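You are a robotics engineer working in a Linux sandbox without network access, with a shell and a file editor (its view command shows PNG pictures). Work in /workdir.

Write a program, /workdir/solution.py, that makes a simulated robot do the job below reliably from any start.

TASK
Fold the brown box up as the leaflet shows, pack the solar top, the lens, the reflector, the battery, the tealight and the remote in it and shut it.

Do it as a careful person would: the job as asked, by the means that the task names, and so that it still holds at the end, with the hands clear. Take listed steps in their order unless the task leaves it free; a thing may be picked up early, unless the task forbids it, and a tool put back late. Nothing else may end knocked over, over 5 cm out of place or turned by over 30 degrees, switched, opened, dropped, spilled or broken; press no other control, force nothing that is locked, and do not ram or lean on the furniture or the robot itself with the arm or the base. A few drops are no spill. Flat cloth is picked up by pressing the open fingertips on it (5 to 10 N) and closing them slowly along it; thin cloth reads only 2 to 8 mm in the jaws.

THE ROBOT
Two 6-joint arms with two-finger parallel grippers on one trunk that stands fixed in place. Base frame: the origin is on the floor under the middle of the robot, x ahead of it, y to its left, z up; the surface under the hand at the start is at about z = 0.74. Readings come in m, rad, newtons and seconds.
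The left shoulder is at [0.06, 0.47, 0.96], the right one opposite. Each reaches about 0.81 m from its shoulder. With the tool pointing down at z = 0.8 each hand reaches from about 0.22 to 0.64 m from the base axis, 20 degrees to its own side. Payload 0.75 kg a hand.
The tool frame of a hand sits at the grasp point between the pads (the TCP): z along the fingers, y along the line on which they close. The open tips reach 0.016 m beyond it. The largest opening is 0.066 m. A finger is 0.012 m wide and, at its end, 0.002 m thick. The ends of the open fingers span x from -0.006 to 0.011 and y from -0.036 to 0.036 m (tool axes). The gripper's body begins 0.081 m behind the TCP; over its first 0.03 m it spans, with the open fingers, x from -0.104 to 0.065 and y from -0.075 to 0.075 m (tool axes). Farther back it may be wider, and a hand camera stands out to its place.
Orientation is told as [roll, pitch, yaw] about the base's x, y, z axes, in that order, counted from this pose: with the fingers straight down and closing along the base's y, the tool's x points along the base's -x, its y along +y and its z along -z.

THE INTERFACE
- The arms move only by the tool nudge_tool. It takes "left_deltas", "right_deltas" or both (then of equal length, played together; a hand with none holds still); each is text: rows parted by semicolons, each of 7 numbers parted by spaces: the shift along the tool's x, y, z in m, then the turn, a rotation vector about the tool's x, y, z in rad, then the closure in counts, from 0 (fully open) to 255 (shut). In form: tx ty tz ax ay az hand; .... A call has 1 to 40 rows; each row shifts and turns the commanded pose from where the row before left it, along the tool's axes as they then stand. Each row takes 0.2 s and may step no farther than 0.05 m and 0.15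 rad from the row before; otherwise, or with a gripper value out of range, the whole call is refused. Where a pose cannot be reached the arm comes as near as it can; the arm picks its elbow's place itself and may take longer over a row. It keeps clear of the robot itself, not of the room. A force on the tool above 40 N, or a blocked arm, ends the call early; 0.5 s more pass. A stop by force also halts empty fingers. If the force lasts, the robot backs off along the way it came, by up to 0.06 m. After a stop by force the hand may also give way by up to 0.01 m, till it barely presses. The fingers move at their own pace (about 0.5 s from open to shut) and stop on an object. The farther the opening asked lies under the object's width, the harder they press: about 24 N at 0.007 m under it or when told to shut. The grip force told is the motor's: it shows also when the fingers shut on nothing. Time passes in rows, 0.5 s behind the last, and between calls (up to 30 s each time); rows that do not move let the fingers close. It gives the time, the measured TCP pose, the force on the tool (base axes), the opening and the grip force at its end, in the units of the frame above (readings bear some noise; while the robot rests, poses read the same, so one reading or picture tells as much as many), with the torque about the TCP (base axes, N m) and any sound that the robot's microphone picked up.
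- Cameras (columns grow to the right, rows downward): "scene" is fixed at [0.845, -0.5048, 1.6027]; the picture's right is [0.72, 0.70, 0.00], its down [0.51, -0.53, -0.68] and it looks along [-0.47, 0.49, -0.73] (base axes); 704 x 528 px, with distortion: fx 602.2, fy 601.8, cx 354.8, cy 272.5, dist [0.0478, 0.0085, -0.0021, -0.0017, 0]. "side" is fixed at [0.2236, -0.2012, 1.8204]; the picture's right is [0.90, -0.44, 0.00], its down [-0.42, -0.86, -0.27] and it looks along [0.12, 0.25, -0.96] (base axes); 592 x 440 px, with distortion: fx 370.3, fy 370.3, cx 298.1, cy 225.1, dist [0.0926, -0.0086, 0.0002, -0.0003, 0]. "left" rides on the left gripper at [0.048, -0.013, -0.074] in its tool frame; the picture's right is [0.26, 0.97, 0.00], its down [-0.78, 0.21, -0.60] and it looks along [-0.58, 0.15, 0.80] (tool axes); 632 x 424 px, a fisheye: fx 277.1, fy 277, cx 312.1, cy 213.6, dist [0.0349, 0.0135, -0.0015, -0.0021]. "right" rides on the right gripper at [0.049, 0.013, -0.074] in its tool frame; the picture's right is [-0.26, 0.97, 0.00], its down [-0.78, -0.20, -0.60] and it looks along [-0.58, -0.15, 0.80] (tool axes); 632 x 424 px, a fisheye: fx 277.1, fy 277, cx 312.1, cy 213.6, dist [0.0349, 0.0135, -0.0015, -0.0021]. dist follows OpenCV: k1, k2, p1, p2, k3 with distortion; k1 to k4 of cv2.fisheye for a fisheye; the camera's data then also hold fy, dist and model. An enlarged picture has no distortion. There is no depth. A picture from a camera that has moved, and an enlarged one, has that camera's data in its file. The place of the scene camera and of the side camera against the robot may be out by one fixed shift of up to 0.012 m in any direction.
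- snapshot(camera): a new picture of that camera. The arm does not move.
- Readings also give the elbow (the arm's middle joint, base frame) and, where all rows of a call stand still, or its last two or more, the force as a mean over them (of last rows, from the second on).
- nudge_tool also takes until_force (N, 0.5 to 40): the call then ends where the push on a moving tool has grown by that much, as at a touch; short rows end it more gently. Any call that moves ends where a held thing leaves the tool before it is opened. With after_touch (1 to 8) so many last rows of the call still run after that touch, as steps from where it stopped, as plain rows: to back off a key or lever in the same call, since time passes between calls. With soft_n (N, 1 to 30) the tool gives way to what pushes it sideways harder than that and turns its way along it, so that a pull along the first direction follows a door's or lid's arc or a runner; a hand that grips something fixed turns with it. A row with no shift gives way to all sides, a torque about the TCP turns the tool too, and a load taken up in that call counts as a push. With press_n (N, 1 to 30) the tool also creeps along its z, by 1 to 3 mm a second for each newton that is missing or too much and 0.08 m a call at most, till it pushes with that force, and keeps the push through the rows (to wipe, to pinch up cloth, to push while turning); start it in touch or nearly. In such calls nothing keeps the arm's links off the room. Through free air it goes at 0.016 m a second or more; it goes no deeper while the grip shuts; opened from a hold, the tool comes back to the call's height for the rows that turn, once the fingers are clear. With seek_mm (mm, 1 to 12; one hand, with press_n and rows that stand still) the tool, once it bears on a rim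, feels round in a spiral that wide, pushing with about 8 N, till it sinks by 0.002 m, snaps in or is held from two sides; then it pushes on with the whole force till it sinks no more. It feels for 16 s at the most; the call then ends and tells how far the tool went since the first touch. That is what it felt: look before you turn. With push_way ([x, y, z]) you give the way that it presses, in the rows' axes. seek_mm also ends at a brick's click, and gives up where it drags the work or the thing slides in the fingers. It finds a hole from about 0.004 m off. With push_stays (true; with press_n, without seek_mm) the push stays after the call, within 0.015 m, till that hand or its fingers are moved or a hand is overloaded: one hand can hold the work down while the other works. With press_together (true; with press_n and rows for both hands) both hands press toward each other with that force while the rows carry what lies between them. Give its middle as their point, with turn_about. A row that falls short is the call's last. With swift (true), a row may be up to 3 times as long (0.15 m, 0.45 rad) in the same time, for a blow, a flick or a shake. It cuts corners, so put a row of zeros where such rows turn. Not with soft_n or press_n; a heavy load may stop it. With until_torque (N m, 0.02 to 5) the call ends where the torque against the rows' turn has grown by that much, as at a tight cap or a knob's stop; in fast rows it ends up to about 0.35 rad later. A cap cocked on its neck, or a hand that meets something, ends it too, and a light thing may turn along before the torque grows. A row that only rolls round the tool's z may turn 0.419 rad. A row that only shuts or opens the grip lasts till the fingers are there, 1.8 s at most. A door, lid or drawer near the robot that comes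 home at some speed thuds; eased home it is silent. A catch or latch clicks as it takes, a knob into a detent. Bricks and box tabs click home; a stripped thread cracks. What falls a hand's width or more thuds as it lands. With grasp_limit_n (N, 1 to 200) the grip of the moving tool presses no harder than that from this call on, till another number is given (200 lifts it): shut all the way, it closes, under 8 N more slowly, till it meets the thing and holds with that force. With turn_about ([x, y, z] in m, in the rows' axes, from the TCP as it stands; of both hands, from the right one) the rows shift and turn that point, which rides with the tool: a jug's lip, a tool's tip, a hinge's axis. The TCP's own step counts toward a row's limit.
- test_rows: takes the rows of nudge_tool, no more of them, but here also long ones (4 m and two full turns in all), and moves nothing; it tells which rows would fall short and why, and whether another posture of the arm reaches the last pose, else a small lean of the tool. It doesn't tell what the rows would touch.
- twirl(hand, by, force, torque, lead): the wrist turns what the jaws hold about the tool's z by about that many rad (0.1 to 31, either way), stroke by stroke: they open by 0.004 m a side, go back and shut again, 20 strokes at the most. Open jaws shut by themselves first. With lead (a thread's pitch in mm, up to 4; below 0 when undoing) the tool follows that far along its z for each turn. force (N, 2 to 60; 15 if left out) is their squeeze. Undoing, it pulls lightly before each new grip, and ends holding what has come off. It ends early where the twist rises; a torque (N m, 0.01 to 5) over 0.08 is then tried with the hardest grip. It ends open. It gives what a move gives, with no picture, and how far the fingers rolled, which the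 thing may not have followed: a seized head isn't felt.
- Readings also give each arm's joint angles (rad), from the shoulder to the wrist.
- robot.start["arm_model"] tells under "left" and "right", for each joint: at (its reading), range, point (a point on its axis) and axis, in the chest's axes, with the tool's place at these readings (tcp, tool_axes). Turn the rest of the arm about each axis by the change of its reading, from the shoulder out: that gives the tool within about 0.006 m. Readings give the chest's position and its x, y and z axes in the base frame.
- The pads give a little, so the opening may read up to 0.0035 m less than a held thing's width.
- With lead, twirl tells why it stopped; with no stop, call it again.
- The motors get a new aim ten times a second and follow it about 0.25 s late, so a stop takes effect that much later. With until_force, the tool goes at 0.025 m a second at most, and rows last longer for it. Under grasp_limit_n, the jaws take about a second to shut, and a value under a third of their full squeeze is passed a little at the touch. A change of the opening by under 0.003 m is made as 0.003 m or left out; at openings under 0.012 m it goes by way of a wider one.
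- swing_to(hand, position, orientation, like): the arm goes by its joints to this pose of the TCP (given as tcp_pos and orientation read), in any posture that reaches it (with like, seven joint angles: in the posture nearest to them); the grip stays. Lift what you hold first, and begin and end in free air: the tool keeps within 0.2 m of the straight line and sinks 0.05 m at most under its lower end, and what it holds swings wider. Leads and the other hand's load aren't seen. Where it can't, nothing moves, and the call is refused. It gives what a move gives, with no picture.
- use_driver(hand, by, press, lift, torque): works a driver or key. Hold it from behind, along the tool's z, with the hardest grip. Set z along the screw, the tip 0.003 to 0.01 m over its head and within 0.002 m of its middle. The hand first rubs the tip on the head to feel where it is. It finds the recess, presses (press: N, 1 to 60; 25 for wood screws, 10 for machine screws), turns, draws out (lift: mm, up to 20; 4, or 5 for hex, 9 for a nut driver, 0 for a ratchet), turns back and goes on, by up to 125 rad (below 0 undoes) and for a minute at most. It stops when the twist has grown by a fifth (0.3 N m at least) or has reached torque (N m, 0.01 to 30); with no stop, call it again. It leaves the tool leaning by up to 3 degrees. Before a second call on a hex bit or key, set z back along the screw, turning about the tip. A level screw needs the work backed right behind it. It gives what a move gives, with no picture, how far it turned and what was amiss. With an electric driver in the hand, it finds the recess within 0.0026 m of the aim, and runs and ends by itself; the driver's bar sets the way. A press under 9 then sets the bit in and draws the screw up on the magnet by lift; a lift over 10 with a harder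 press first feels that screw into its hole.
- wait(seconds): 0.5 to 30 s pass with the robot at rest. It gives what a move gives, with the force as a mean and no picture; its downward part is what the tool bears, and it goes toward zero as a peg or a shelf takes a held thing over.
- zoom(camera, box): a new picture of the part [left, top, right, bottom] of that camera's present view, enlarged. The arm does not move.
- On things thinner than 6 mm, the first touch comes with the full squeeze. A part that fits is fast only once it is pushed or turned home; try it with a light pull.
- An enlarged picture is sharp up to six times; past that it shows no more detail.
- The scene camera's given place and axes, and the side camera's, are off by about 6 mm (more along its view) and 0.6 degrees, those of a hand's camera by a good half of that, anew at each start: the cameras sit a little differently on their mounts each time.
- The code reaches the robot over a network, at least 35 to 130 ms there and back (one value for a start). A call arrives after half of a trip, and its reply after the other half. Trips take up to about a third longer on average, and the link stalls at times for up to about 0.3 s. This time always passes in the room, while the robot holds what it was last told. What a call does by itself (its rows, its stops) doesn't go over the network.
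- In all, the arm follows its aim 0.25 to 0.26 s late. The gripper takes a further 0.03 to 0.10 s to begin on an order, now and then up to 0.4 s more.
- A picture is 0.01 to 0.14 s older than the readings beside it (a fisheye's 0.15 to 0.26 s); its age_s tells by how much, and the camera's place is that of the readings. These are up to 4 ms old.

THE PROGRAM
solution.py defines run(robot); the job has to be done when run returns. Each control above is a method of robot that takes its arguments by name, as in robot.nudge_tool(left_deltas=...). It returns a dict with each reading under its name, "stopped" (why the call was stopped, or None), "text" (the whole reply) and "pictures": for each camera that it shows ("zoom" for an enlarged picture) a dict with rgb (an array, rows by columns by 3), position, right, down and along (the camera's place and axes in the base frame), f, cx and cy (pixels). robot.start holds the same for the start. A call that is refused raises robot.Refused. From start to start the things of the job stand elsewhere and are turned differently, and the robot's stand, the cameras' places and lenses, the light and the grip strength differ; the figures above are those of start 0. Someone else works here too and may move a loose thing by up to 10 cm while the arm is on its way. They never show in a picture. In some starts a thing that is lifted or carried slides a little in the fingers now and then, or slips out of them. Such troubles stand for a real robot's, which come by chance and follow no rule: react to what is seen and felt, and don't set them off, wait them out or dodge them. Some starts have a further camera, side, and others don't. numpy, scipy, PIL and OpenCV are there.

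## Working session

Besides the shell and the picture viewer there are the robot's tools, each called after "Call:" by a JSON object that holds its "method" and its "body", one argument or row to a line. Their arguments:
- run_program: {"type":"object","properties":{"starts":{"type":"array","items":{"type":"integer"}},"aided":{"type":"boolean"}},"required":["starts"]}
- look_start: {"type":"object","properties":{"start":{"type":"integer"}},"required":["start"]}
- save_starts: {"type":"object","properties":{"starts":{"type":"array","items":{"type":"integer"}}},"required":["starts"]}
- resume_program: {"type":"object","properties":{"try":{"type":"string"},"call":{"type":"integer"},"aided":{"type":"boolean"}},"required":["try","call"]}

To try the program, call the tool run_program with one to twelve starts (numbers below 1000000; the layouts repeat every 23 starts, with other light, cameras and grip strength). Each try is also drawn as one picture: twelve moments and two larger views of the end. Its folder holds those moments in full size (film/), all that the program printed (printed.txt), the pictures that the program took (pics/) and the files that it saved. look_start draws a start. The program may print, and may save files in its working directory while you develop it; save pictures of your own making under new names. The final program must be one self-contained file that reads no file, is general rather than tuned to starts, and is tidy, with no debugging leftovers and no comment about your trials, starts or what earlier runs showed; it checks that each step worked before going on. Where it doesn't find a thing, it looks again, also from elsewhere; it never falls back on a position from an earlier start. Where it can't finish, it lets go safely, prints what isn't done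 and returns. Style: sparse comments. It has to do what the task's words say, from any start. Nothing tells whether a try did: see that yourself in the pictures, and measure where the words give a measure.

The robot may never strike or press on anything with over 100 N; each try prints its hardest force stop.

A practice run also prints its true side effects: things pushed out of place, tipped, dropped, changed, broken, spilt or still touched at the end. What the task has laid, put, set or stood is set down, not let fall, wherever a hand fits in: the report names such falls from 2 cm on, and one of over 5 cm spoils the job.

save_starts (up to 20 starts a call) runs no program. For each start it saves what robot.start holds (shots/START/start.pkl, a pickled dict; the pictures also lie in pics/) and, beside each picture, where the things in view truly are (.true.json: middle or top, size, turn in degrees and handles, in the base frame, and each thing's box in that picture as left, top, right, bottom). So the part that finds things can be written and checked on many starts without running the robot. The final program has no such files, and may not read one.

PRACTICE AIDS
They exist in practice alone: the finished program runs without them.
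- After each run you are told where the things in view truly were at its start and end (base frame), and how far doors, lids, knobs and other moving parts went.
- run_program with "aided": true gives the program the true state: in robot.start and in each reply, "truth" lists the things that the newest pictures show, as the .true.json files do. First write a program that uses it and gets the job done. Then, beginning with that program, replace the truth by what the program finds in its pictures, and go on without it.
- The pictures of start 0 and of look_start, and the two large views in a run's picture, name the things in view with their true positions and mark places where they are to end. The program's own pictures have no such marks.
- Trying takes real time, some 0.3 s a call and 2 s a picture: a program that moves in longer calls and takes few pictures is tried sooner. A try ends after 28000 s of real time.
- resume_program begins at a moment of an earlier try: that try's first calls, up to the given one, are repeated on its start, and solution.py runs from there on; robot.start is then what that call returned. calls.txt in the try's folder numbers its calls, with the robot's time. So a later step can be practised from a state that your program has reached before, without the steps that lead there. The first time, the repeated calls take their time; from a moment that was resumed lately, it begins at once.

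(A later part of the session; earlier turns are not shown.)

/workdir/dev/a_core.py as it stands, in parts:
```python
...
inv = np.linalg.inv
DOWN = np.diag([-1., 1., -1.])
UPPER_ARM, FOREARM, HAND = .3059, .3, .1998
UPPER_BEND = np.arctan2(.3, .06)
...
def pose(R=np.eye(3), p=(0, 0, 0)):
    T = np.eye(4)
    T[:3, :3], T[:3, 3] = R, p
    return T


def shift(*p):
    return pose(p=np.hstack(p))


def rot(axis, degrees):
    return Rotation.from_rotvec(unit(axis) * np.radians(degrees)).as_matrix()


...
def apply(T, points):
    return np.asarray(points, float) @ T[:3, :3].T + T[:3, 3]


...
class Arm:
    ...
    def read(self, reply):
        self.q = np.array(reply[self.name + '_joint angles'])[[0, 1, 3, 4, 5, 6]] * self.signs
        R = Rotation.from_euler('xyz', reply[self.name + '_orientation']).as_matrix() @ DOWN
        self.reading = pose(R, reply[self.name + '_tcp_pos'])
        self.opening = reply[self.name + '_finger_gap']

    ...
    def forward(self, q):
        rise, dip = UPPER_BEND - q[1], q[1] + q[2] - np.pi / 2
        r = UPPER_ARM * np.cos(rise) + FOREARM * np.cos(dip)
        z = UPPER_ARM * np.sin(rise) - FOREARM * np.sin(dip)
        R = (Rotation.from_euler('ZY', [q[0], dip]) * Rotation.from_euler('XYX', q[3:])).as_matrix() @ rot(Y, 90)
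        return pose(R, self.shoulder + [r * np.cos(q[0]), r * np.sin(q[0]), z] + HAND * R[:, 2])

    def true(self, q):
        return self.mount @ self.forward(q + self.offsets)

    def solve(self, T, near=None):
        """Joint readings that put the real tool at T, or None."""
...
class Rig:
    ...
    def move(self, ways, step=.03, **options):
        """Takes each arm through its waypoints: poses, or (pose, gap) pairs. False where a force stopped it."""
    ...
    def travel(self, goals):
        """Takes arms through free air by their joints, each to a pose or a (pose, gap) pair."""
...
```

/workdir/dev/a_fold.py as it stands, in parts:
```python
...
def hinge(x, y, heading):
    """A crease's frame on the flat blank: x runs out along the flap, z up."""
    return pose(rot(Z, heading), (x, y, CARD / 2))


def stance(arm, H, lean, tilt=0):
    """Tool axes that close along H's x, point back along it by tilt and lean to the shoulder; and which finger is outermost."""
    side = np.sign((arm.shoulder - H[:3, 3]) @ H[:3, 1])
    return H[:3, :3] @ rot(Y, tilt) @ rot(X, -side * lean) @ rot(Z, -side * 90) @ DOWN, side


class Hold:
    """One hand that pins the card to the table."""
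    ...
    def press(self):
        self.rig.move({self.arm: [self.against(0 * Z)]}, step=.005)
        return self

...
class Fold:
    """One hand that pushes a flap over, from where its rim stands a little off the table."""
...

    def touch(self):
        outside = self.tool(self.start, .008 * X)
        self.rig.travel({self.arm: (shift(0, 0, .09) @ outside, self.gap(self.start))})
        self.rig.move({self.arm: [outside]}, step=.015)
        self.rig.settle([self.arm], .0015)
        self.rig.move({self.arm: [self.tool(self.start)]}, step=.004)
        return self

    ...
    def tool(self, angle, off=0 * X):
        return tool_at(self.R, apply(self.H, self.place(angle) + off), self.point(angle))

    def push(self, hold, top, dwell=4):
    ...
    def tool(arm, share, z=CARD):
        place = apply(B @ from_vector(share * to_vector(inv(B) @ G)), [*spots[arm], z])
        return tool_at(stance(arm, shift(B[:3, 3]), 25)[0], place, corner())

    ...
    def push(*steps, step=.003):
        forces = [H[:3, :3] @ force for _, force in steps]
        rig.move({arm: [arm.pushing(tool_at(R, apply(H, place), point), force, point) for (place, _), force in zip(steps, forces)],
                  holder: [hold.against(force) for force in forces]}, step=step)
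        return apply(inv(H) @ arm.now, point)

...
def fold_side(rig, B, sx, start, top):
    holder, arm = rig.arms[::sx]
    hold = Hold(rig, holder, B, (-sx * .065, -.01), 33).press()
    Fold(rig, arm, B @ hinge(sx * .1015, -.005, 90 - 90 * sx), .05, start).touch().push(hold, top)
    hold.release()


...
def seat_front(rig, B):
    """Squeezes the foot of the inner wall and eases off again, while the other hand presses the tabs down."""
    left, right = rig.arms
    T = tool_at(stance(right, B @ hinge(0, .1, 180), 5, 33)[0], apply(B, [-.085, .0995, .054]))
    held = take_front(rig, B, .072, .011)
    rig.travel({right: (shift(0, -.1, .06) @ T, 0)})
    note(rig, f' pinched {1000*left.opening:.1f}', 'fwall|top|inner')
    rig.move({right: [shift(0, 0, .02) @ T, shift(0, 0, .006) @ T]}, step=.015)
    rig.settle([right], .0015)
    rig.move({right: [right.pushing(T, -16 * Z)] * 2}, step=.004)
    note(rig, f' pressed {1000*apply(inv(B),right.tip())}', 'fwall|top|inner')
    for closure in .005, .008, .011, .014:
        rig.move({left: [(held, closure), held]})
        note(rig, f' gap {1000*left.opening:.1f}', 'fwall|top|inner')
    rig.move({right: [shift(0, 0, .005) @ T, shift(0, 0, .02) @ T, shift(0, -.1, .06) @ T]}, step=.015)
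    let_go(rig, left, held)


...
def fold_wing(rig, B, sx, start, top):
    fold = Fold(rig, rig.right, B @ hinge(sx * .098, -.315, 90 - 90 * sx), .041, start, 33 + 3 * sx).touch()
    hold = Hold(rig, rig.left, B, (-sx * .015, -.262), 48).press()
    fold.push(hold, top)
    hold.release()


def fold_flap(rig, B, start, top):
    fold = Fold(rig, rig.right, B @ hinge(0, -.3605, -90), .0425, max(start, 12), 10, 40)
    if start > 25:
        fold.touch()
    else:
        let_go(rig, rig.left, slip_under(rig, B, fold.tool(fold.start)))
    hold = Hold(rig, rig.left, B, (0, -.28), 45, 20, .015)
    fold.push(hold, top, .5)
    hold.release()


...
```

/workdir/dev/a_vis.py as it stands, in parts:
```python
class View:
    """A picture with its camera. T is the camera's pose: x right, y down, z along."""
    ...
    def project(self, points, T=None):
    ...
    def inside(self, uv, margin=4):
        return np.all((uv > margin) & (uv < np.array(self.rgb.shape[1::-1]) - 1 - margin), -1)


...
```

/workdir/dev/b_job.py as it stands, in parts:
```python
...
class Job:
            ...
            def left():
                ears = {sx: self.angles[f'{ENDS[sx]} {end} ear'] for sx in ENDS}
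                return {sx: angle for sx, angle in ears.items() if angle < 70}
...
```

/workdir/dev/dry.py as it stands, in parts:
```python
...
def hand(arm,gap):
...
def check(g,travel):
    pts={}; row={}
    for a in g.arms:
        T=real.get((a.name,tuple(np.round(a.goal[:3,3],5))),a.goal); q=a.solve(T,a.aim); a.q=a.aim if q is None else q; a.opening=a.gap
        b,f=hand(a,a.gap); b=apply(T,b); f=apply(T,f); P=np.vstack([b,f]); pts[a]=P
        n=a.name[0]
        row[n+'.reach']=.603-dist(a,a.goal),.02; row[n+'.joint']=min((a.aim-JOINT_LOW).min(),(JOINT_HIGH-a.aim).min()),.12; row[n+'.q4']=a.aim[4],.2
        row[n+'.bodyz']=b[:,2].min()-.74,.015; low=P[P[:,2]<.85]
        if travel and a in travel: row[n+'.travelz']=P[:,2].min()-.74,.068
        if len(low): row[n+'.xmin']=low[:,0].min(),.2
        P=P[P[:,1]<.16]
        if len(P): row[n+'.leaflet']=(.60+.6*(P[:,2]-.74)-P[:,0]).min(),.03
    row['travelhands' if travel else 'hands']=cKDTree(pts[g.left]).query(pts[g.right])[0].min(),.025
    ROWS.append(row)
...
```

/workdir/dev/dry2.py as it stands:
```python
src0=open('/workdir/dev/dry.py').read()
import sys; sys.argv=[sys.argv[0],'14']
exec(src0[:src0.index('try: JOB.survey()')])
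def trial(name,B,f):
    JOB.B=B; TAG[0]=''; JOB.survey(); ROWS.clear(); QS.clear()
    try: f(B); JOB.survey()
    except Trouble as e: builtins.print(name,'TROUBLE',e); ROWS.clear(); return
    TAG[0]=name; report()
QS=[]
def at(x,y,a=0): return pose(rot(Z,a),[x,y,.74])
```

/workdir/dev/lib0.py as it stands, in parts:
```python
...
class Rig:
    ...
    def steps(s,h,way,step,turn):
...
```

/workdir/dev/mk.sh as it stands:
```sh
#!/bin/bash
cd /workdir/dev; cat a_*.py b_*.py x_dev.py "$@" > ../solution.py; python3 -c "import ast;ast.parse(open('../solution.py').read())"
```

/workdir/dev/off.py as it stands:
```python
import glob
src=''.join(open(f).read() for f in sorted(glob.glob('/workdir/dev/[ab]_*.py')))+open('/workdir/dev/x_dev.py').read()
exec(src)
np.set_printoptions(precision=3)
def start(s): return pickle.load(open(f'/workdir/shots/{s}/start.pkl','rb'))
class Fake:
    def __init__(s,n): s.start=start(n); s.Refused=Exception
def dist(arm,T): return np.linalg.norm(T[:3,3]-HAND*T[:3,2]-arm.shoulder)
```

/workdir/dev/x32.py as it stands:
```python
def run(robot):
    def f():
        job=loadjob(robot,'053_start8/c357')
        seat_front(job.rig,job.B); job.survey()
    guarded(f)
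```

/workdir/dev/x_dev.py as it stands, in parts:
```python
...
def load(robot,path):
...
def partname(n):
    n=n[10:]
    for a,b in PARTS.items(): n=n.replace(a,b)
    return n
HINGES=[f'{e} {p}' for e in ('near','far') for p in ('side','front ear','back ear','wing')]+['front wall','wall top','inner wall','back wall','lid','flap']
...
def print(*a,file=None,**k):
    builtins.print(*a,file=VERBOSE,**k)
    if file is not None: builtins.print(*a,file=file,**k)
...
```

```bash
cd /workdir && cat > /tmp/t.py <<'E'
exec(open('/workdir/dev/dry2.py').read())
D=pickle.load(open('/workdir/runs/055_start7/D.pkl','rb'))
def links(a,q):
    rise=UPPER_BEND-q[1]; e=a.shoulder+UPPER_ARM*np.array([np.cos(rise)*np.cos(q[0]),np.cos(rise)*np.sin(q[0]),np.sin(rise)])
    T=a.forward(q); w=T[:3,3]-HAND*T[:3,2]
    return np.linspace(w,e,31),np.linspace(w,w+.07*T[:3,2],8)
for TL,qL,gL,Ts,qs,gap,text in D:
    m=re.search(r'row (\d+): the arm would meet the other arm; short by ([\d.]+)',text)
    if m and int(m[1])>1:
        i=int(m[1])-1; T=shift(0,-float(m[2]),0)@Ts[i]; k='hit'
    elif 'every row' in text: T=Ts[-1]; k='free'
    else: continue
    q=g.right.solve(T); qL=g.left.solve(TL,qL)
    if q is None or qL is None: continue
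    P={}
    for a,TT,qq,gp in ((g.left,TL,qL,gL),(g.right,T,q,.066 if gap==0 else 0)):
        b,f=hand(a,gp); fo,wr=links(a,qq); P[a]=[(apply(TT,b),0,b),(apply(TT,f),0,f),(fo,.025,None),(wr,.035,None)]
    best=[]
    for i,(A,ra,la) in enumerate(P[g.left]):
        for j,(B,rb,lb) in enumerate(P[g.right]):
            d,ix=cKDTree(A).query(B); n=d.argmin(); best.append((d[n]-ra-rb,'bfFW'[i]+'bfFW'[j],None if la is None else np.round(1000*la[ix[n]]),None if lb is None else np.round(1000*lb[n])))
    b=min(best,key=lambda b:b[0])
    if k=='hit' or b[0]<.03: builtins.print(k,round(1000*b[0]),*b[1:])
E
python3 /tmp/t.py | sort -k1,1 -k2,2n | head -70
```

```text
free -22 Wb None [   7.  -76. -100.]
free -22 Wb None [-20.  76. -86.]
free -19 Wb None [-92. -26. -85.]
free -15 bW [-20. -76. -72.] None
free -13 bW [-104.  -26. -113.] None
free -11 Wb None [-104.   26.  -85.]
free -11 Wb None [-104.   26. -140.]
free -11 bW [-104.    0. -126.] None
free -10 Wf None [ 29. -41. -51.]
free -4 Wb None [-104.  -26.  -85.]
free -4 Wf None [-27. -60. -60.]
free -1 Wb None [-104.  -26.  -85.]
free -1 bW [-104.   26. -140.] None
free 1 bf [-55. -13. -85.] [-24. -25. -43.]
free 2 Wb None [-104.   26.  -85.]
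free 2 Wf None [-27. -60. -60.]
free 2 bb [  34.  -40. -109.] [-104.   13.  -99.]
free 2 bb [ -20.  -40. -163.] [-92. -26. -85.]
free 2 bb [ -20.  -63. -100.] [-20. -51. -72.]
free 2 bb [ -7. -63. -72.] [-67.   0. -85.]
free 2 bb [ -92.   13. -140.] [-42. -26. -99.]
free 2 bb [ 20. -76. -72.] [ 34. -13. -95.]
free 2 bf [  7. -76. -72.] [ -7.  -7. -43.]
free 2 bf [ -7. -63. -72.] [ -7. -40. -43.]
free 2 bf [ 65.   1. -97.] [ 29.  -8. -51.]
free 2 bf [ 65. -27. -74.] [ 25. -54. -34.]
free 2 fb [-27. -60. -51.] [ 65.  13. -74.]
free 2 ff [ -5.  39. -34.] [ -5.  39. -34.]
free 3 bb [   7.  -76. -100.] [-20. -51. -72.]
free 3 bb [ 34. -27. -95.] [ 65.  -1. -97.]
free 3 bb [-104.  -13. -113.] [-42. -26. -85.]
free 3 bb [-20. -63. -86.] [ 20. -76. -72.]
free 3 bb [-79.  13. -85.] [  7. -76. -72.]
free 3 bf [ -7. -76. -86.] [ 10. -40. -43.]
free 3 bf [ 20. -76. -72.] [ -5. -54. -34.]
free 3 bf [ 65. -27. -74.] [  9. -51. -26.]
free 3 bf [-79. -13. -85.] [ 29. -41. -60.]
free 3 bf [-92. -13. -85.] [-6. -8. -0.]
free 4 bb [ -7. -76. -72.] [ 65.  -1. -97.]
free 4 bb [ -7. -76. -86.] [ 39.  -1. -74.]
free 4 bb [ 34. -40. -95.] [-104.    0.  -85.]
free 4 bb [-104.  -26.  -85.] [-104.  -26. -113.]
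free 5 bb [   7.  -76. -100.] [-34. -40. -95.]
free 5 bb [ 65. -13. -74.] [-92.  26. -85.]
free 6 bb [-104.   26.  -99.] [ -79.   26. -113.]
free 6 bb [-104.   26. -140.] [-67.   0. -85.]
free 8 fb [-24.  40. -43.] [ -7.  76. -72.]
free 9 bb [ -20.  -76. -100.] [-20. -76. -72.]
free 9 bf [ 20. -76. -72.] [ -5. -54. -34.]
free 16 bb [ -20.  -76. -100.] [ -7. -63. -72.]
free 18 bb [ 65. -13. -97.] [-20. -76. -72.]
free 21 bb [ -20.  -76. -100.] [-20. -63. -72.]
free 22 bb [ -20.  -76. -100.] [ 65.  -1. -74.]
free 28 bb [-104.   13.  -85.] [-20. -76. -86.]
free 29 fb [-27.  60. -51.] [ 20.  76. -72.]
hit -28 Wb None [  -7.   76. -100.]
hit -27 Wb None [-104.  -13. -126.]
hit -27 bW [ -67.   26. -140.] None
hit -26 Wb None [-104.   26.  -85.]
hit -24 Wb None [-104.  -26.  -85.]
hit -22 Wb None [-104.    0.  -85.]
hit -18 Wb None [-104.  -26. -113.]
hit -17 bW [-104.   26. -126.] None
hit -16 Wb None [ 20. -76. -72.]
hit -16 Wb None [-104.   26.  -85.]
hit -15 bW [ 20.  76. -86.] None
hit -14 Wb None [-20. -76. -72.]
hit -13 Wb None [-104.   26. -140.]
hit -13 Wb None [-104.  -13.  -85.]
hit -13 bW [ -20.   76. -100.] None
```

```bash
cd /workdir && python3 /tmp/t.py | grep ^hit | sort -k2,2n | awk '{printf "%s %s | ", $2,$3}'; python3 - <<'E'
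import pickle,re,collections
D=pickle.load(open('/workdir/runs/055_start7/D.pkl','rb'))
print(collections.Counter(re.sub(r'[\d.]+','#',re.search(r'\(row \d+: ([^;]*)',d[-1])[1]) if '(row' in d[-1] else d[-1] for d in D))
E
```

```text
-28 Wb | -27 Wb | -27 bW | -26 Wb | -24 Wb | -22 Wb | -18 Wb | -17 bW | -16 Wb | -16 Wb | -15 bW | -14 Wb | -13 Wb | -13 Wb | -13 bW | -12 Wb | -12 bW | -11 Wb | -10 Wb | -10 Wb | -10 bW | -9 Wb | -9 bW | -9 bW | -8 Wb | -8 bW | -7 Wb | -7 bW | -4 Wb | -4 Wb | -4 Wb | -3 Wb | -3 Wb | -2 Wb | -2 Wb | -2 bW | 0 bW | 0 bW | 1 ff | 2 bf | 3 bb | 3 bf | 4 Wb | Counter({'every row is in reach': 60, 'the arm would meet the other arm': 43, 'joint # at its end (# is at the shoulder)': 7})
```

```bash
cd /workdir && python3 - <<'E'
p='dev/dry.py'; s=open(p).read()
s=s.replace("""    row['travelhands' if travel else 'hands']=""","""    for a,o in (g.arms,g.arms[::-1]):
        q=a.aim+a.offsets; rise=UPPER_BEND-q[1]; e=a.shoulder+UPPER_ARM*np.array([np.cos(rise)*np.cos(q[0]),np.cos(rise)*np.sin(q[0]),np.sin(rise)])
        T=a.goal; L=np.linspace(T[:3,3]-HAND*T[:3,2],e,31)
        row[('travel' if travel else '')+a.name[0]+'.fore']=cKDTree(pts[o]).query(L)[0].min()-.035,.03
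    row['travelhands' if travel else 'hands']=""")
open(p,'w').write(s)
E
cat > /tmp/t.py <<'E'
exec(open('/workdir/dev/dry2.py').read())
for B in at(.401,-.106,1),at(.401,-.101,1),at(.4,-.095,-1),at(.393,-.104,-2):
    trial('seat',B,lambda B: seat_front(g,B))
for B in at(.395,.186,-1),:
    for sx in 1,-1: trial(f'wing {sx}',B,lambda B: fold_wing(g,B,sx,20,174))
E
python3 /tmp/t.py; python3 dev/dry.py 8 | grep fore; grep -h "resync" runs/05[23]*/verbose.txt | wc -l
```

```text
  seat l.fore=0.023 l.joint=0.118 r.xmin=0.188
  seat l.fore=0.023 r.xmin=0.188
  seat l.fore=0.025 r.xmin=0.190
  seat l.fore=0.022 r.xmin=0.185
  wing -1 r.q4=0.198 r.xmin=0.188
  seating the tabs l.fore=0.028 r.xmin=0.183
8
```

```bash
cd /workdir && python3 - <<'E'
p='dev/a_fold.py'; s=open(p).read()
s=s.replace('''    fold = Fold(rig, rig.right, B @ hinge(sx * .098, -.315, 90 - 90 * sx), .041, start, 33 + 3 * sx).touch()
    hold = Hold(rig, rig.left, B, (-sx * .015, -.262), 48).press()
    fold.push(hold, top)
''','''    fold = Fold(rig, rig.right, B @ hinge(sx * .098, -.315, 90 - 90 * sx), .041, start, 33 + 3 * sx).hover()
    hold = Hold(rig, rig.left, B, (.015, -.262), 47).press()
    fold.touch().push(hold, top)
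''')
s=s.replace('''    def touch(self):
        outside = self.tool(self.start, .008 * X)
        self.rig.travel({self.arm: (shift(0, 0, .09) @ outside, self.gap(self.start))})
        self.rig.move({self.arm: [outside]}, step=.015)
''','''    def hover(self):
        self.rig.travel({self.arm: (shift(0, 0, .09) @ self.tool(self.start, .008 * X), self.gap(self.start))})
        return self

    def touch(self):
        self.rig.move({self.arm: [self.tool(self.start, .008 * X)]}, step=.015)
''')
s=s.replace(".05, start).touch().push(hold, top)",".05, start).hover().touch().push(hold, top)").replace("        fold.touch()\n","        fold.hover().touch()\n")
s=s.replace("5, 33)[0], apply(B, [-.085, .0995, .054]))","5, 30)[0] @ rot(Z, 180), apply(B, [-.08, .0995, .054]))")
open(p,'w').write(s)
E
cat > /tmp/t.py <<'E'
exec(open('/workdir/dev/dry2.py').read())
for B in at(.401,-.106,1),at(.401,-.111,3),at(.393,-.104,-3):
    trial('seat',B,lambda B: seat_front(g,B))
for B in at(.395,.186,-1),at(.4,.18,2):
    for sx in 1,-1: trial(f'wing {sx}',B,lambda B: fold_wing(g,B,sx,20,174))
E
sed -i 's/-.035,.03$/-.035,.045/' dev/dry.py; python3 /tmp/t.py
```

```text
seat TROUBLE the right hand cannot reach [ 0.312 -0.115  0.867]
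seat TROUBLE the right hand cannot reach [ 0.309 -0.124  0.867]
seat TROUBLE the right hand cannot reach [ 0.31  -0.107  0.867]
  wing 1 hands=0.020
  wing -1 r.q4=0.198 r.xmin=0.188
  wing 1 hands=0.020 l.joint=0.112
  wing -1 l.joint=0.111
```

```bash
cd /workdir && sed -i 's/stance(right, B @ hinge(0, .1, 180), 5, 30)\[0\] @ rot(Z, 180), apply(B, \[-.08, .0995, .054\])/B[:3, :3] @ rot(Z, 30) @ rot(Y, -30) @ rot(X, 4) @ rot(Z, 90) @ DOWN, apply(B, [-.08, .0995, .054])/' dev/a_fold.py && python3 - <<'E'
exec(open('/workdir/dev/dry2.py').read())
B=at(.4,-.1)
builtins.print(stance(g.right, B @ hinge(0, .1, 180), 5, 30)[0], rot(Y, -30) @ rot(X, 5) @ rot(Z, 90) @ DOWN,stance(g.right, B @ hinge(0, .1, 210), 5, 30)[0], rot(Z,30)@rot(Y, -30) @ rot(X, 5) @ rot(Z, 90) @ DOWN,sep='\n')
E
sed -i 's/B\[:3, :3\] @ rot(Z, 30) @ rot(Y, -30) @ rot(X, 4) @ rot(Z, 90) @ DOWN/stance(right, B @ hinge(0, .1, 210), 4, 30)[0]/' dev/a_fold.py; python3 /tmp/t.py | grep seat
```

```text
[[ 0.044 -0.866  0.498]
 [-0.996 -0.     0.087]
 [-0.075 -0.5   -0.863]]
[[ 0.044 -0.866  0.498]
 [-0.996  0.     0.087]
 [-0.075 -0.5   -0.863]]
[[ 0.536 -0.75   0.388]
 [-0.841 -0.433  0.325]
 [-0.075 -0.5   -0.863]]
[[ 0.536 -0.75   0.388]
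 [-0.841 -0.433  0.325]
 [-0.075 -0.5   -0.863]]
  seat hands=0.016 l.fore=0.016 l.joint=0.118
  seat hands=0.016 l.fore=0.016 l.joint=0.104
  seat hands=0.016 l.fore=0.016
```

```bash
cd /workdir && sed -i 's/stance(right, B @ hinge(0, .1, 210), 4, 30)\[0\], apply(B, \[-.08,/stance(right, B @ hinge(0, .1, 205), 3, 43)[0], apply(B, [-.085,/' dev/a_fold.py; python3 /tmp/t.py | grep seat; python3 dev/dry.py 8 | grep "fore\|hands"
```

```text
  seat l.fore=0.043 l.joint=0.118 r.xmin=0.184
  seat l.fore=0.043 l.joint=0.104 r.xmin=0.182
  seat l.fore=0.042 r.xmin=0.180
  folding the front wall hands=0.025 l.q4=0.199
  folding the far wing in hands=0.020
```

```bash
cd /workdir
dev/mk.sh x32.py
```

```text
(no output)
```

Call:
{"method": "resume_program", "body": {
  "try": "053_start8",
  "call": 357,
  "aided": true
}}

```text
start 8: the program ran to its end; ended at 802 s after 22 calls; force stops 0; side effects: none; picture: runs/056_start8/film.png
truly, at the start (base frame, m): brown box middle [0.41, -0.03, 0.741], turned 165.0 degrees; solar top middle [0.28, 0.269, 0.75], turned -10.0 degrees; brown box inside top [0.409, -0.031, 0.743], turned 165.0 degrees; lens middle [0.265, 0.374, 0.751], turned -22.0 degrees; reflector middle [0.406, 0.276, 0.752], turned -12.0 degrees; battery middle [0.393, 0.367, 0.748], turned -7.0 degrees; tealight middle [0.562, 0.226, 0.753], turned -6.0 degrees; remote middle [0.5, 0.35, 0.748], turned -16.0 degrees; brown box right side middle [0.287, 0.004, 0.741], turned to 0.0 degrees (shut 90.0, open 0.0); brown box right front ear middle [0.322, 0.132, 0.741], turned to -0.0 degrees (shut 90.0, open 0.0); brown box right back ear middle [0.252, -0.123, 0.741], turned to 0.0 degrees (shut 90.0, open 0.0); brown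 box front wall middle [0.445, 0.098, 0.741], turned to -0.0 degrees (shut 90.0, open 0.0); brown box wall top middle [0.452, 0.126, 0.741], turned to -0.0 degrees (shut 90.0, open 0.0); brown box inner wall middle [0.46, 0.153, 0.741], turned to 0.0 degrees (shut 90.0, open 0.0); brown box back wall middle [0.374, -0.157, 0.741], turned to -0.0 degrees (shut 90.0, open 0.0); brown box left side middle [0.532, -0.064, 0.741], turned to 0.0 degrees (shut 90.0, open 0.0)
truly, at the end (base frame, m): brown box middle [0.4, -0.108, 0.742], turned -179.0 degrees; solar top middle [0.28, 0.269, 0.75], turned -10.0 degrees; brown box inside top [0.4, -0.11, 0.743], turned -179.0 degrees; lens middle [0.265, 0.374, 0.751], turned -22.0 degrees; reflector middle [0.406, 0.276, 0.752], turned -12.0 degrees; battery middle [0.393, 0.367, 0.748], turned -7.0 degrees; tealight middle [0.562, 0.226, 0.753], turned -6.0 degrees; remote middle [0.5, 0.35, 0.748], turned -16.0 degrees; brown box right lid wing middle [0.285, -0.373, 0.742], turned to 0.9 degrees (shut 90.0, open 0.0); brown box wall top middle [0.398, -0.005, 0.793], turned to 89.2 degrees (shut 90.0, open 0.0); brown box front wall middle [0.398, -0.002, 0.767], turned to 89.4 degrees (shut 90.0, open 0.0); brown box inner wall middle [0.399, -0.009, 0.768], turned to 90.0 degrees (shut 90.0, open 0.0); brown box right back ear middle [0.328, -0.212, 0.767], turned to 90.9 degrees (shut 90.0, open 0.0); brown box lid middle [0.403, -0.368, 0.741], turned to 0.1 degrees (shut 90.0, open 0.0); brown box right side middle [0.298, -0.11, 0.767], turned to 90.4 degrees (shut 90.0, open 0.0); brown box lid flap middle [0.404, -0.49, 0.742], turned to 0.0 degrees (shut 90.0, open 0.0)
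truly, parts that move: brown box right side turns from 90 (shut) to 0 (open) degrees: 0 at the start, 0 to 90.4 on the way, 90.4 at the end; brown box right front ear turns from 90 (shut) to 0 (open) degrees: -0 at the start, -0 to -0 on the way, -0 at the end; brown box right back ear turns from 90 (shut) to 0 (open) degrees: 0 at the start, 0 to 91 on the way, 90.9 at the end; brown box front wall turns from 90 (shut) to 0 (open) degrees: -0 at the start, -0 to 90 on the way, 89.4 at the end; brown box wall top turns from 90 (shut) to 0 (open) degrees: -0 at the start, -0 to 89.2 on the way, 89.2 at the end; brown box inner wall turns from 90 (shut) to 0 (open) degrees: 0 at the start, 0 to 109.3 on the way, 90 at the end; brown box back wall turns from 90 (shut) to 0 (open) degrees: -0 at the start, -1 to 0.1 on the way, -0.1 at the end; brown box left side turns from 90 (shut) to 0 (open) degrees: 0 at the start, 0 to 89.2 on the way, 89.2 at the end
DONE
```

```bash
cd /workdir; d=$(ls -d runs/* | tail -1); cat $d/verbose.txt | cut -c1-200
```

```text
TEXT 358 nudge_tool left joints allow a turn about the tool's z of: [4.189, -1.92]
TEXT 365 nudge_tool right joints allow a turn about the tool's z of: [2.618, -3.316]
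 pinched 8.0 walltop=70.9 fwall=90.0 innerwall=109.2 [0.4, -0.108] -179.0
 pressed [-85.9  99.7  55.7] walltop=72.0 fwall=89.9 innerwall=108.2 [0.4, -0.108] -179.0 tilt 1
 gap 8.4 walltop=73.5 fwall=89.8 innerwall=106.7 [0.4, -0.108] -179.0 tilt 1
 gap 8.0 walltop=74.1 fwall=89.8 innerwall=106.2 [0.4, -0.108] -179.0 tilt 1
HEARD heard: click, click
 gap 11.2 walltop=88.5 fwall=89.5 innerwall=90.8 [0.4, -0.108] -179.0
 gap 14.4 walltop=89.0 fwall=89.5 innerwall=90.2 [0.4, -0.108] -179.0
  -> wall top=89 inner wall=90 [0.4, -0.108] 1
```

```bash
cd /workdir; cat > dev/logs.py <<'E'
exec(open('/workdir/dev/off.py').read())
print=builtins.print
def getlog(r): return pickle.load(open(f'/workdir/runs/{r}/log.pkl','rb'))
def mkview(d):
    v=object.__new__(View); v.__dict__.update({k:d[k] for k in d if k!='png'}); v.rgb=cv2.imdecode(d['png'],1); return v
def tbox(e): t=e['truth']['brown box']; return pose(rot(Z,t['yaw']+180),[*t['centre'][:2],.74])
def tangles(e):
    A={n:0 for n in HINGES}
    for n,t in e['truth'].items():
        if 'now' in t and n.startswith('brown box'): A[partname(n)]=t['now']
    return A
def sheet(ims,path,cols=3,scale=1):
    ims=[cv2.resize(i,None,fx=scale,fy=scale,interpolation=cv2.INTER_AREA) for i in ims]
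    while len(ims)%cols: ims.append(ims[0]*0)
    cv2.imwrite(path,np.vstack([np.hstack(ims[i:i+cols]) for i in range(0,len(ims),cols)])[...,::-1])
RUNS=['050_start0','051_start0','052_start14','052_start17','052_start20','053_start8','053_start14','053_start15','053_start17','053_start20']
E
cat > /tmp/t.py <<'E'
exec(open('/workdir/dev/logs.py').read())
L=[e for e in getlog('053_start15') if e['what']=='survey']; L2=[e for e in getlog('051_start0') if e['what']=='survey']
print([(i,e['tag']) for i,e in enumerate(L)],[(i,e['tag']) for i,e in enumerate(L2)])
pick=[next(e for e in L[::-1] if e['tag']==t) for t in ('creasing the far side','folding the near side up','creasing the front wall','remote')]+[L2[-2],L2[-1]]
sheet([mkview(d).rgb for e in pick for d in e['views']],'/tmp/a.png',4,.75)
E
python3 /tmp/t.py
```

```text
[(0, ''), (1, 'placing the blank'), (2, 'placing the blank'), (3, 'creasing the near side'), (4, 'creasing the far side'), (5, 'folding the far side up'), (6, 'folding the near side up'), (7, 'folding the front ears in'), (8, 'folding the back ears in'), (9, 'creasing the front wall'), (10, 'folding the front wall'), (11, 'seating the tabs'), (12, 'moving the box'), (13, 'remote'), (14, 'moving the box'), (15, 'creasing the far wing'), (16, 'folding the far wing in'), (17, 'folding the far wing in'), (18, 'folding the far wing in')] [(0, 'creasing the far wing'), (1, 'folding the far wing in'), (2, 'creasing the near wing'), (3, 'folding the near wing in'), (4, 'folding the flap in'), (5, 'shutting the lid')]
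```

View /tmp/a.png

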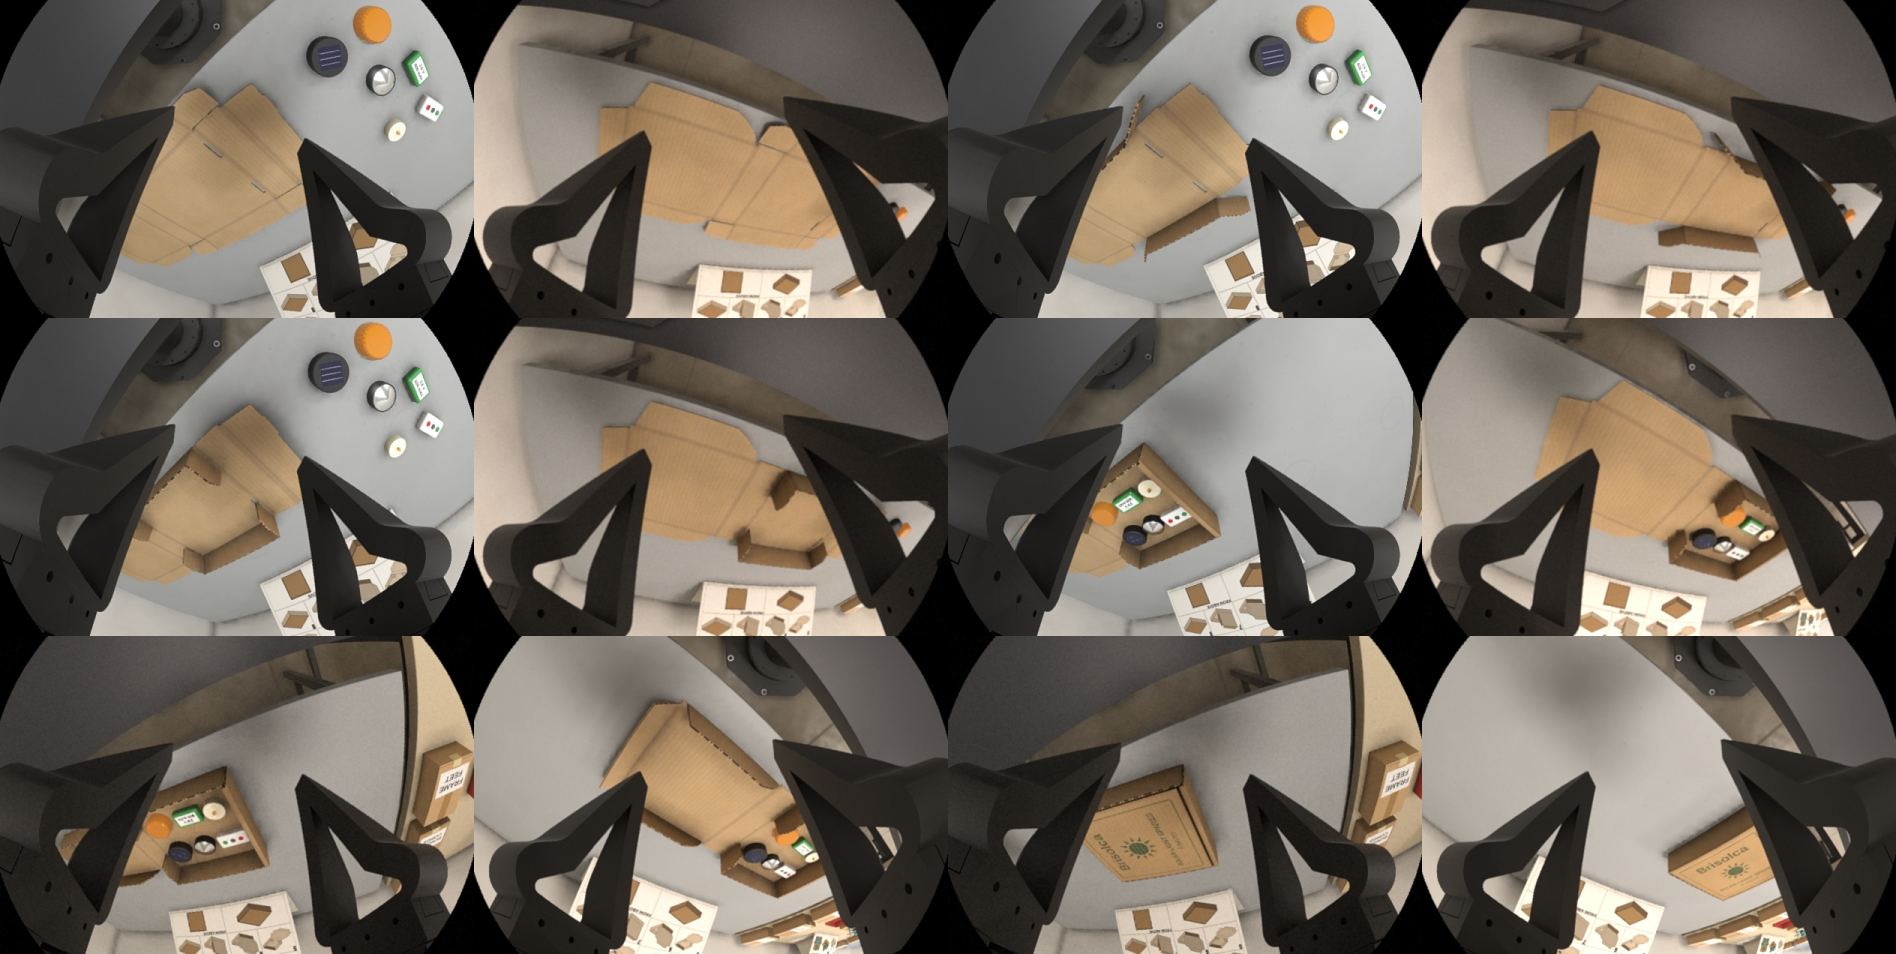

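```bash
cd /workdir && cat > /tmp/t.py <<'E'
exec(open('/workdir/dev/logs.py').read())
ims=[]
for s in range(23):
    S=start(s); p=S['pictures']['scene']; v=View(p,'scene')
    d=np.array([.4,0,.74])-p['position']; print(s,np.round(p['position'],2),p['rgb'].shape[:2],round(p['f']),'elev',round(np.degrees(np.arcsin(-d[2]/np.linalg.norm(d)))),'mm/px',round(1000*np.linalg.norm(d)/p['f'],1),end=' | ' if s%2==0 else '\n')
    ims.append(cv2.resize(p['rgb'],(320,240),interpolation=cv2.INTER_AREA))
sheet(ims,'/tmp/a.png',6)
E
python3 /tmp/t.py
```

```text
0 [ 0.84 -0.5   1.6 ] (528, 704) 602 elev 52 mm/px 1.8 | 1 [-0.11  0.35  1.55] (528, 704) 628 elev 53 mm/px 1.6
2 [-0.11  0.39  1.6 ] (528, 704) 695 elev 53 mm/px 1.5 | 3 [0.68 0.63 1.52] (528, 704) 547 elev 49 mm/px 1.9
4 [ 0.79 -0.61  1.54] (528, 704) 564 elev 48 mm/px 1.9 | 5 [ 0.72 -0.55  1.64] (528, 704) 512 elev 54 mm/px 2.1
6 [-0.22  0.47  1.34] (528, 704) 715 elev 38 mm/px 1.4 | 7 [ 0.15 -0.61  1.57] (528, 704) 474 elev 52 mm/px 2.2
8 [0.64 0.52 1.61] (528, 704) 578 elev 57 mm/px 1.8 | 9 [0.6  0.52 1.65] (528, 704) 532 elev 59 mm/px 2.0
10 [0.27 0.53 1.6 ] (528, 704) 616 elev 58 mm/px 1.7 | 11 [0.45 0.77 1.42] (528, 704) 610 elev 42 mm/px 1.7
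12 [ 0.19 -0.56  1.63] (528, 704) 472 elev 56 mm/px 2.3 | 13 [0.72 0.57 1.52] (528, 704) 580 elev 50 mm/px 1.8
14 [0.72 0.5  1.59] (528, 704) 576 elev 55 mm/px 1.8 | 15 [0.84 0.29 1.6 ] (528, 704) 643 elev 59 mm/px 1.6
16 [0.8  1.36 1.81] (528, 704) 715 elev 37 mm/px 2.5 | 17 [0.05 0.71 1.96] (528, 704) 715 elev 57 mm/px 2.0
18 [-0.23  0.85  2.16] (528, 704) 715 elev 53 mm/px 2.5 | 19 [0.79 0.71 1.38] (528, 704) 704 elev 38 mm/px 1.5
20 [-0.25  0.44  1.38] (528, 704) 609 elev 39 mm/px 1.7 | 21 [-0.25  0.41  1.41] (528, 704) 708 elev 41 mm/px 1.4
22 [0.69 0.69 1.45] (528, 704) 613 elev 44 mm/px 1.7 | 
```

View /tmp/a.png

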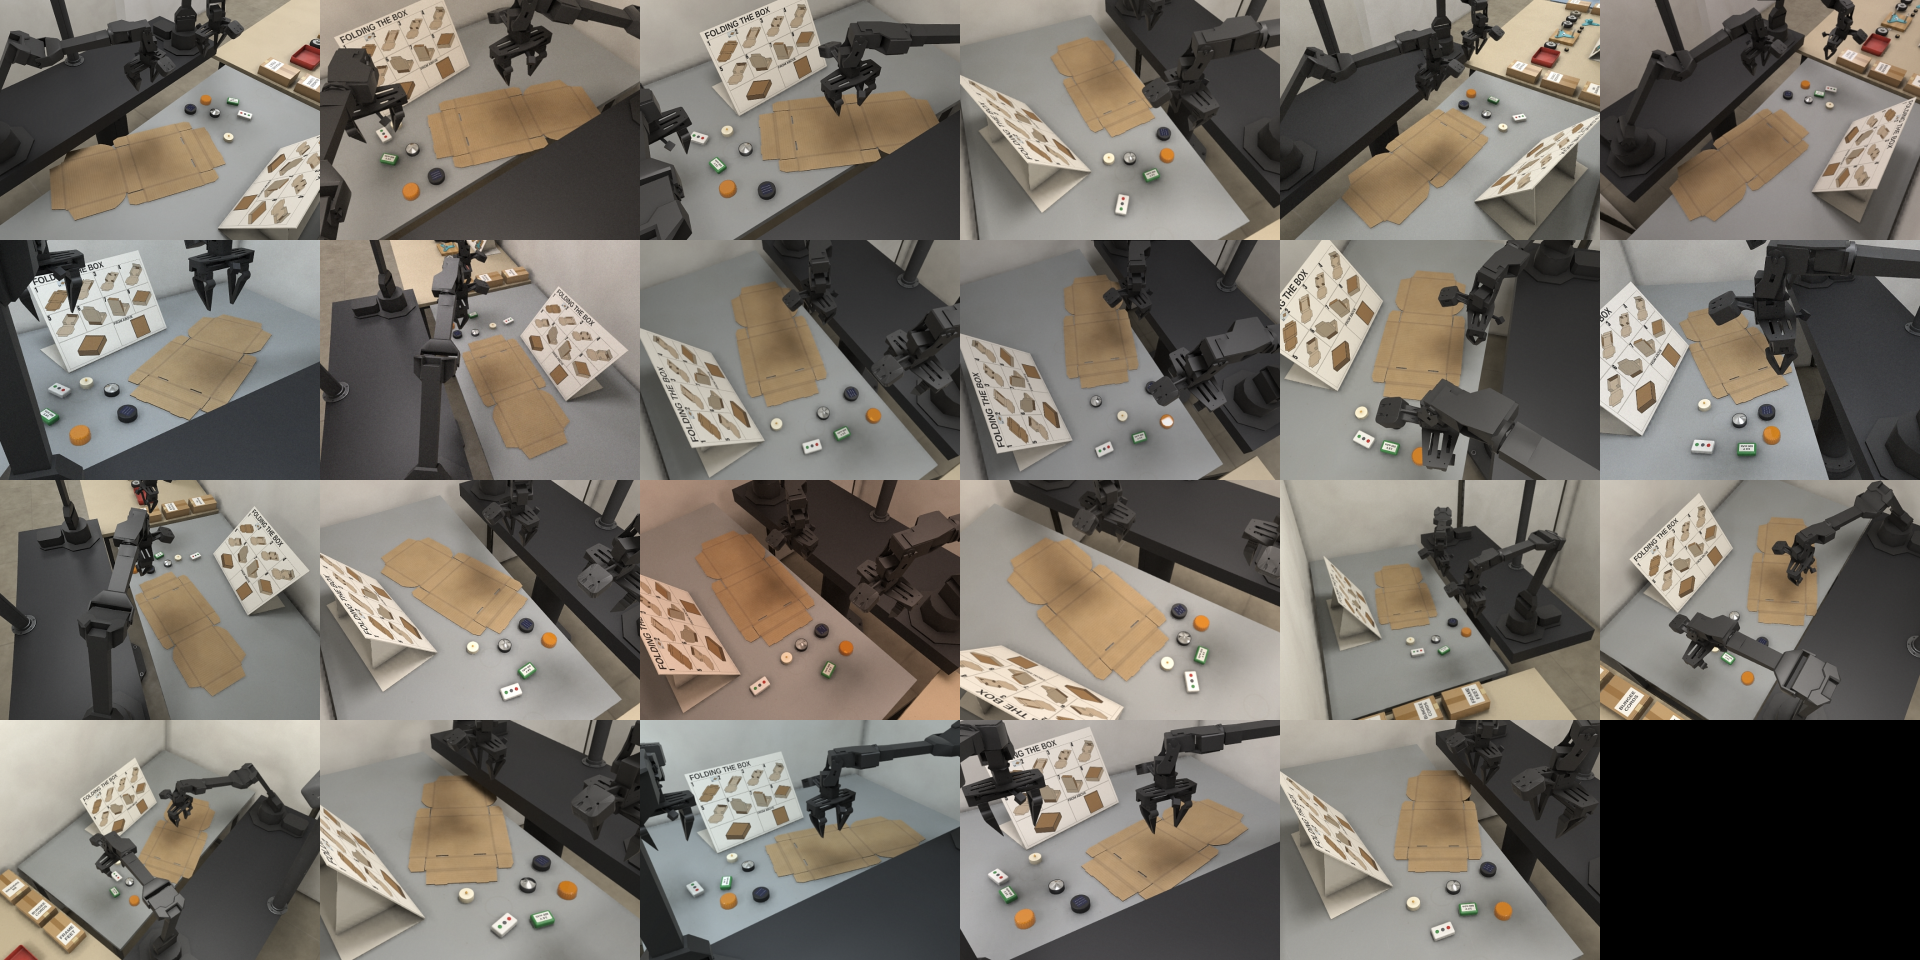

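```bash
cd /workdir
cat > /tmp/t.py <<'E'
exec(open('/workdir/dev/logs.py').read())
def tru(s):
    TR={}
    for f in glob.glob(f'/workdir/shots/{s}/pics/*.true.json'):
        for t in json.load(open(f))['things']: TR[t['name']]=t
    return TR
import json
G=np.stack(np.meshgrid(np.arange(.26,.6,.01),np.arange(-.45,.45,.01),[.74]),-1).reshape(-1,3)
R={}
for s in range(23):
    S=start(s); t=tru(s)['brown box']; B=pose(rot(Z,t['yaw']+180),[*t['centre'][:2],.74]); p=apply(inv(B),G)
    ins=(abs(p[:,0])<.07)&(p[:,1]<.18)&(p[:,1]>-.35); out=(abs(p[:,0])>.19)|(p[:,1]>.26)
    for c in 'scene','left','right':
        v=View(S['pictures'][c],c); uv=v.project(G); ok=v.inside(uv); px=v.rgb[tuple(uv[ok].astype(int).T[::-1])].astype(float)+1
        m=px.mean(1)>70
        if (ins[ok]&m).sum()<10 or (out[ok]&m).sum()<10: continue
        a,b=np.median(px[ins[ok]&m],0),np.median(px[out[ok]&m],0)
        R.setdefault(c,[]).append([*np.log(a/b),np.log(b[0]/b[2]),b.mean(),np.median(v.rgb[330:400,20:100].mean(2)) if c=='x' else np.percentile(v.rgb[300:380,130:190].mean(2),75)])
for c in R: print(c,len(R[c]),np.min(R[c],0),np.max(R[c],0),np.percentile(np.array(R[c])[:,0]-np.array(R[c])[:,2],[0,50,100]))
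ims=[]
for r in '053_start14','053_start20':
    L=getlog(r); ims+=[mkview(e['views'][0]).rgb for e in L if e['what']=='items'][:1]+[mkview(e['views'][0]).rgb for e in L if e['what']=='reflector'][:3:2]
sheet(ims,'/tmp/a.png',3)
E
python3 /tmp/t.py
```

```text
scene 23 [ -0.072  -0.274  -0.563  -0.082 128.5    49.   ] [  0.157  -0.023  -0.303   0.268 168.333 231.667] [0.44  0.467 0.491]
left 23 [ -0.047  -0.226  -0.519  -0.063 112.333 128.75 ] [  0.295   0.119  -0.156   0.105 174.833 227.   ] [0.432 0.456 0.482]
right 23 [ -0.118  -0.3    -0.582  -0.057 123.5    63.   ] [  0.198   0.035  -0.244   0.146 206.    184.   ] [0.415 0.452 0.489]
```

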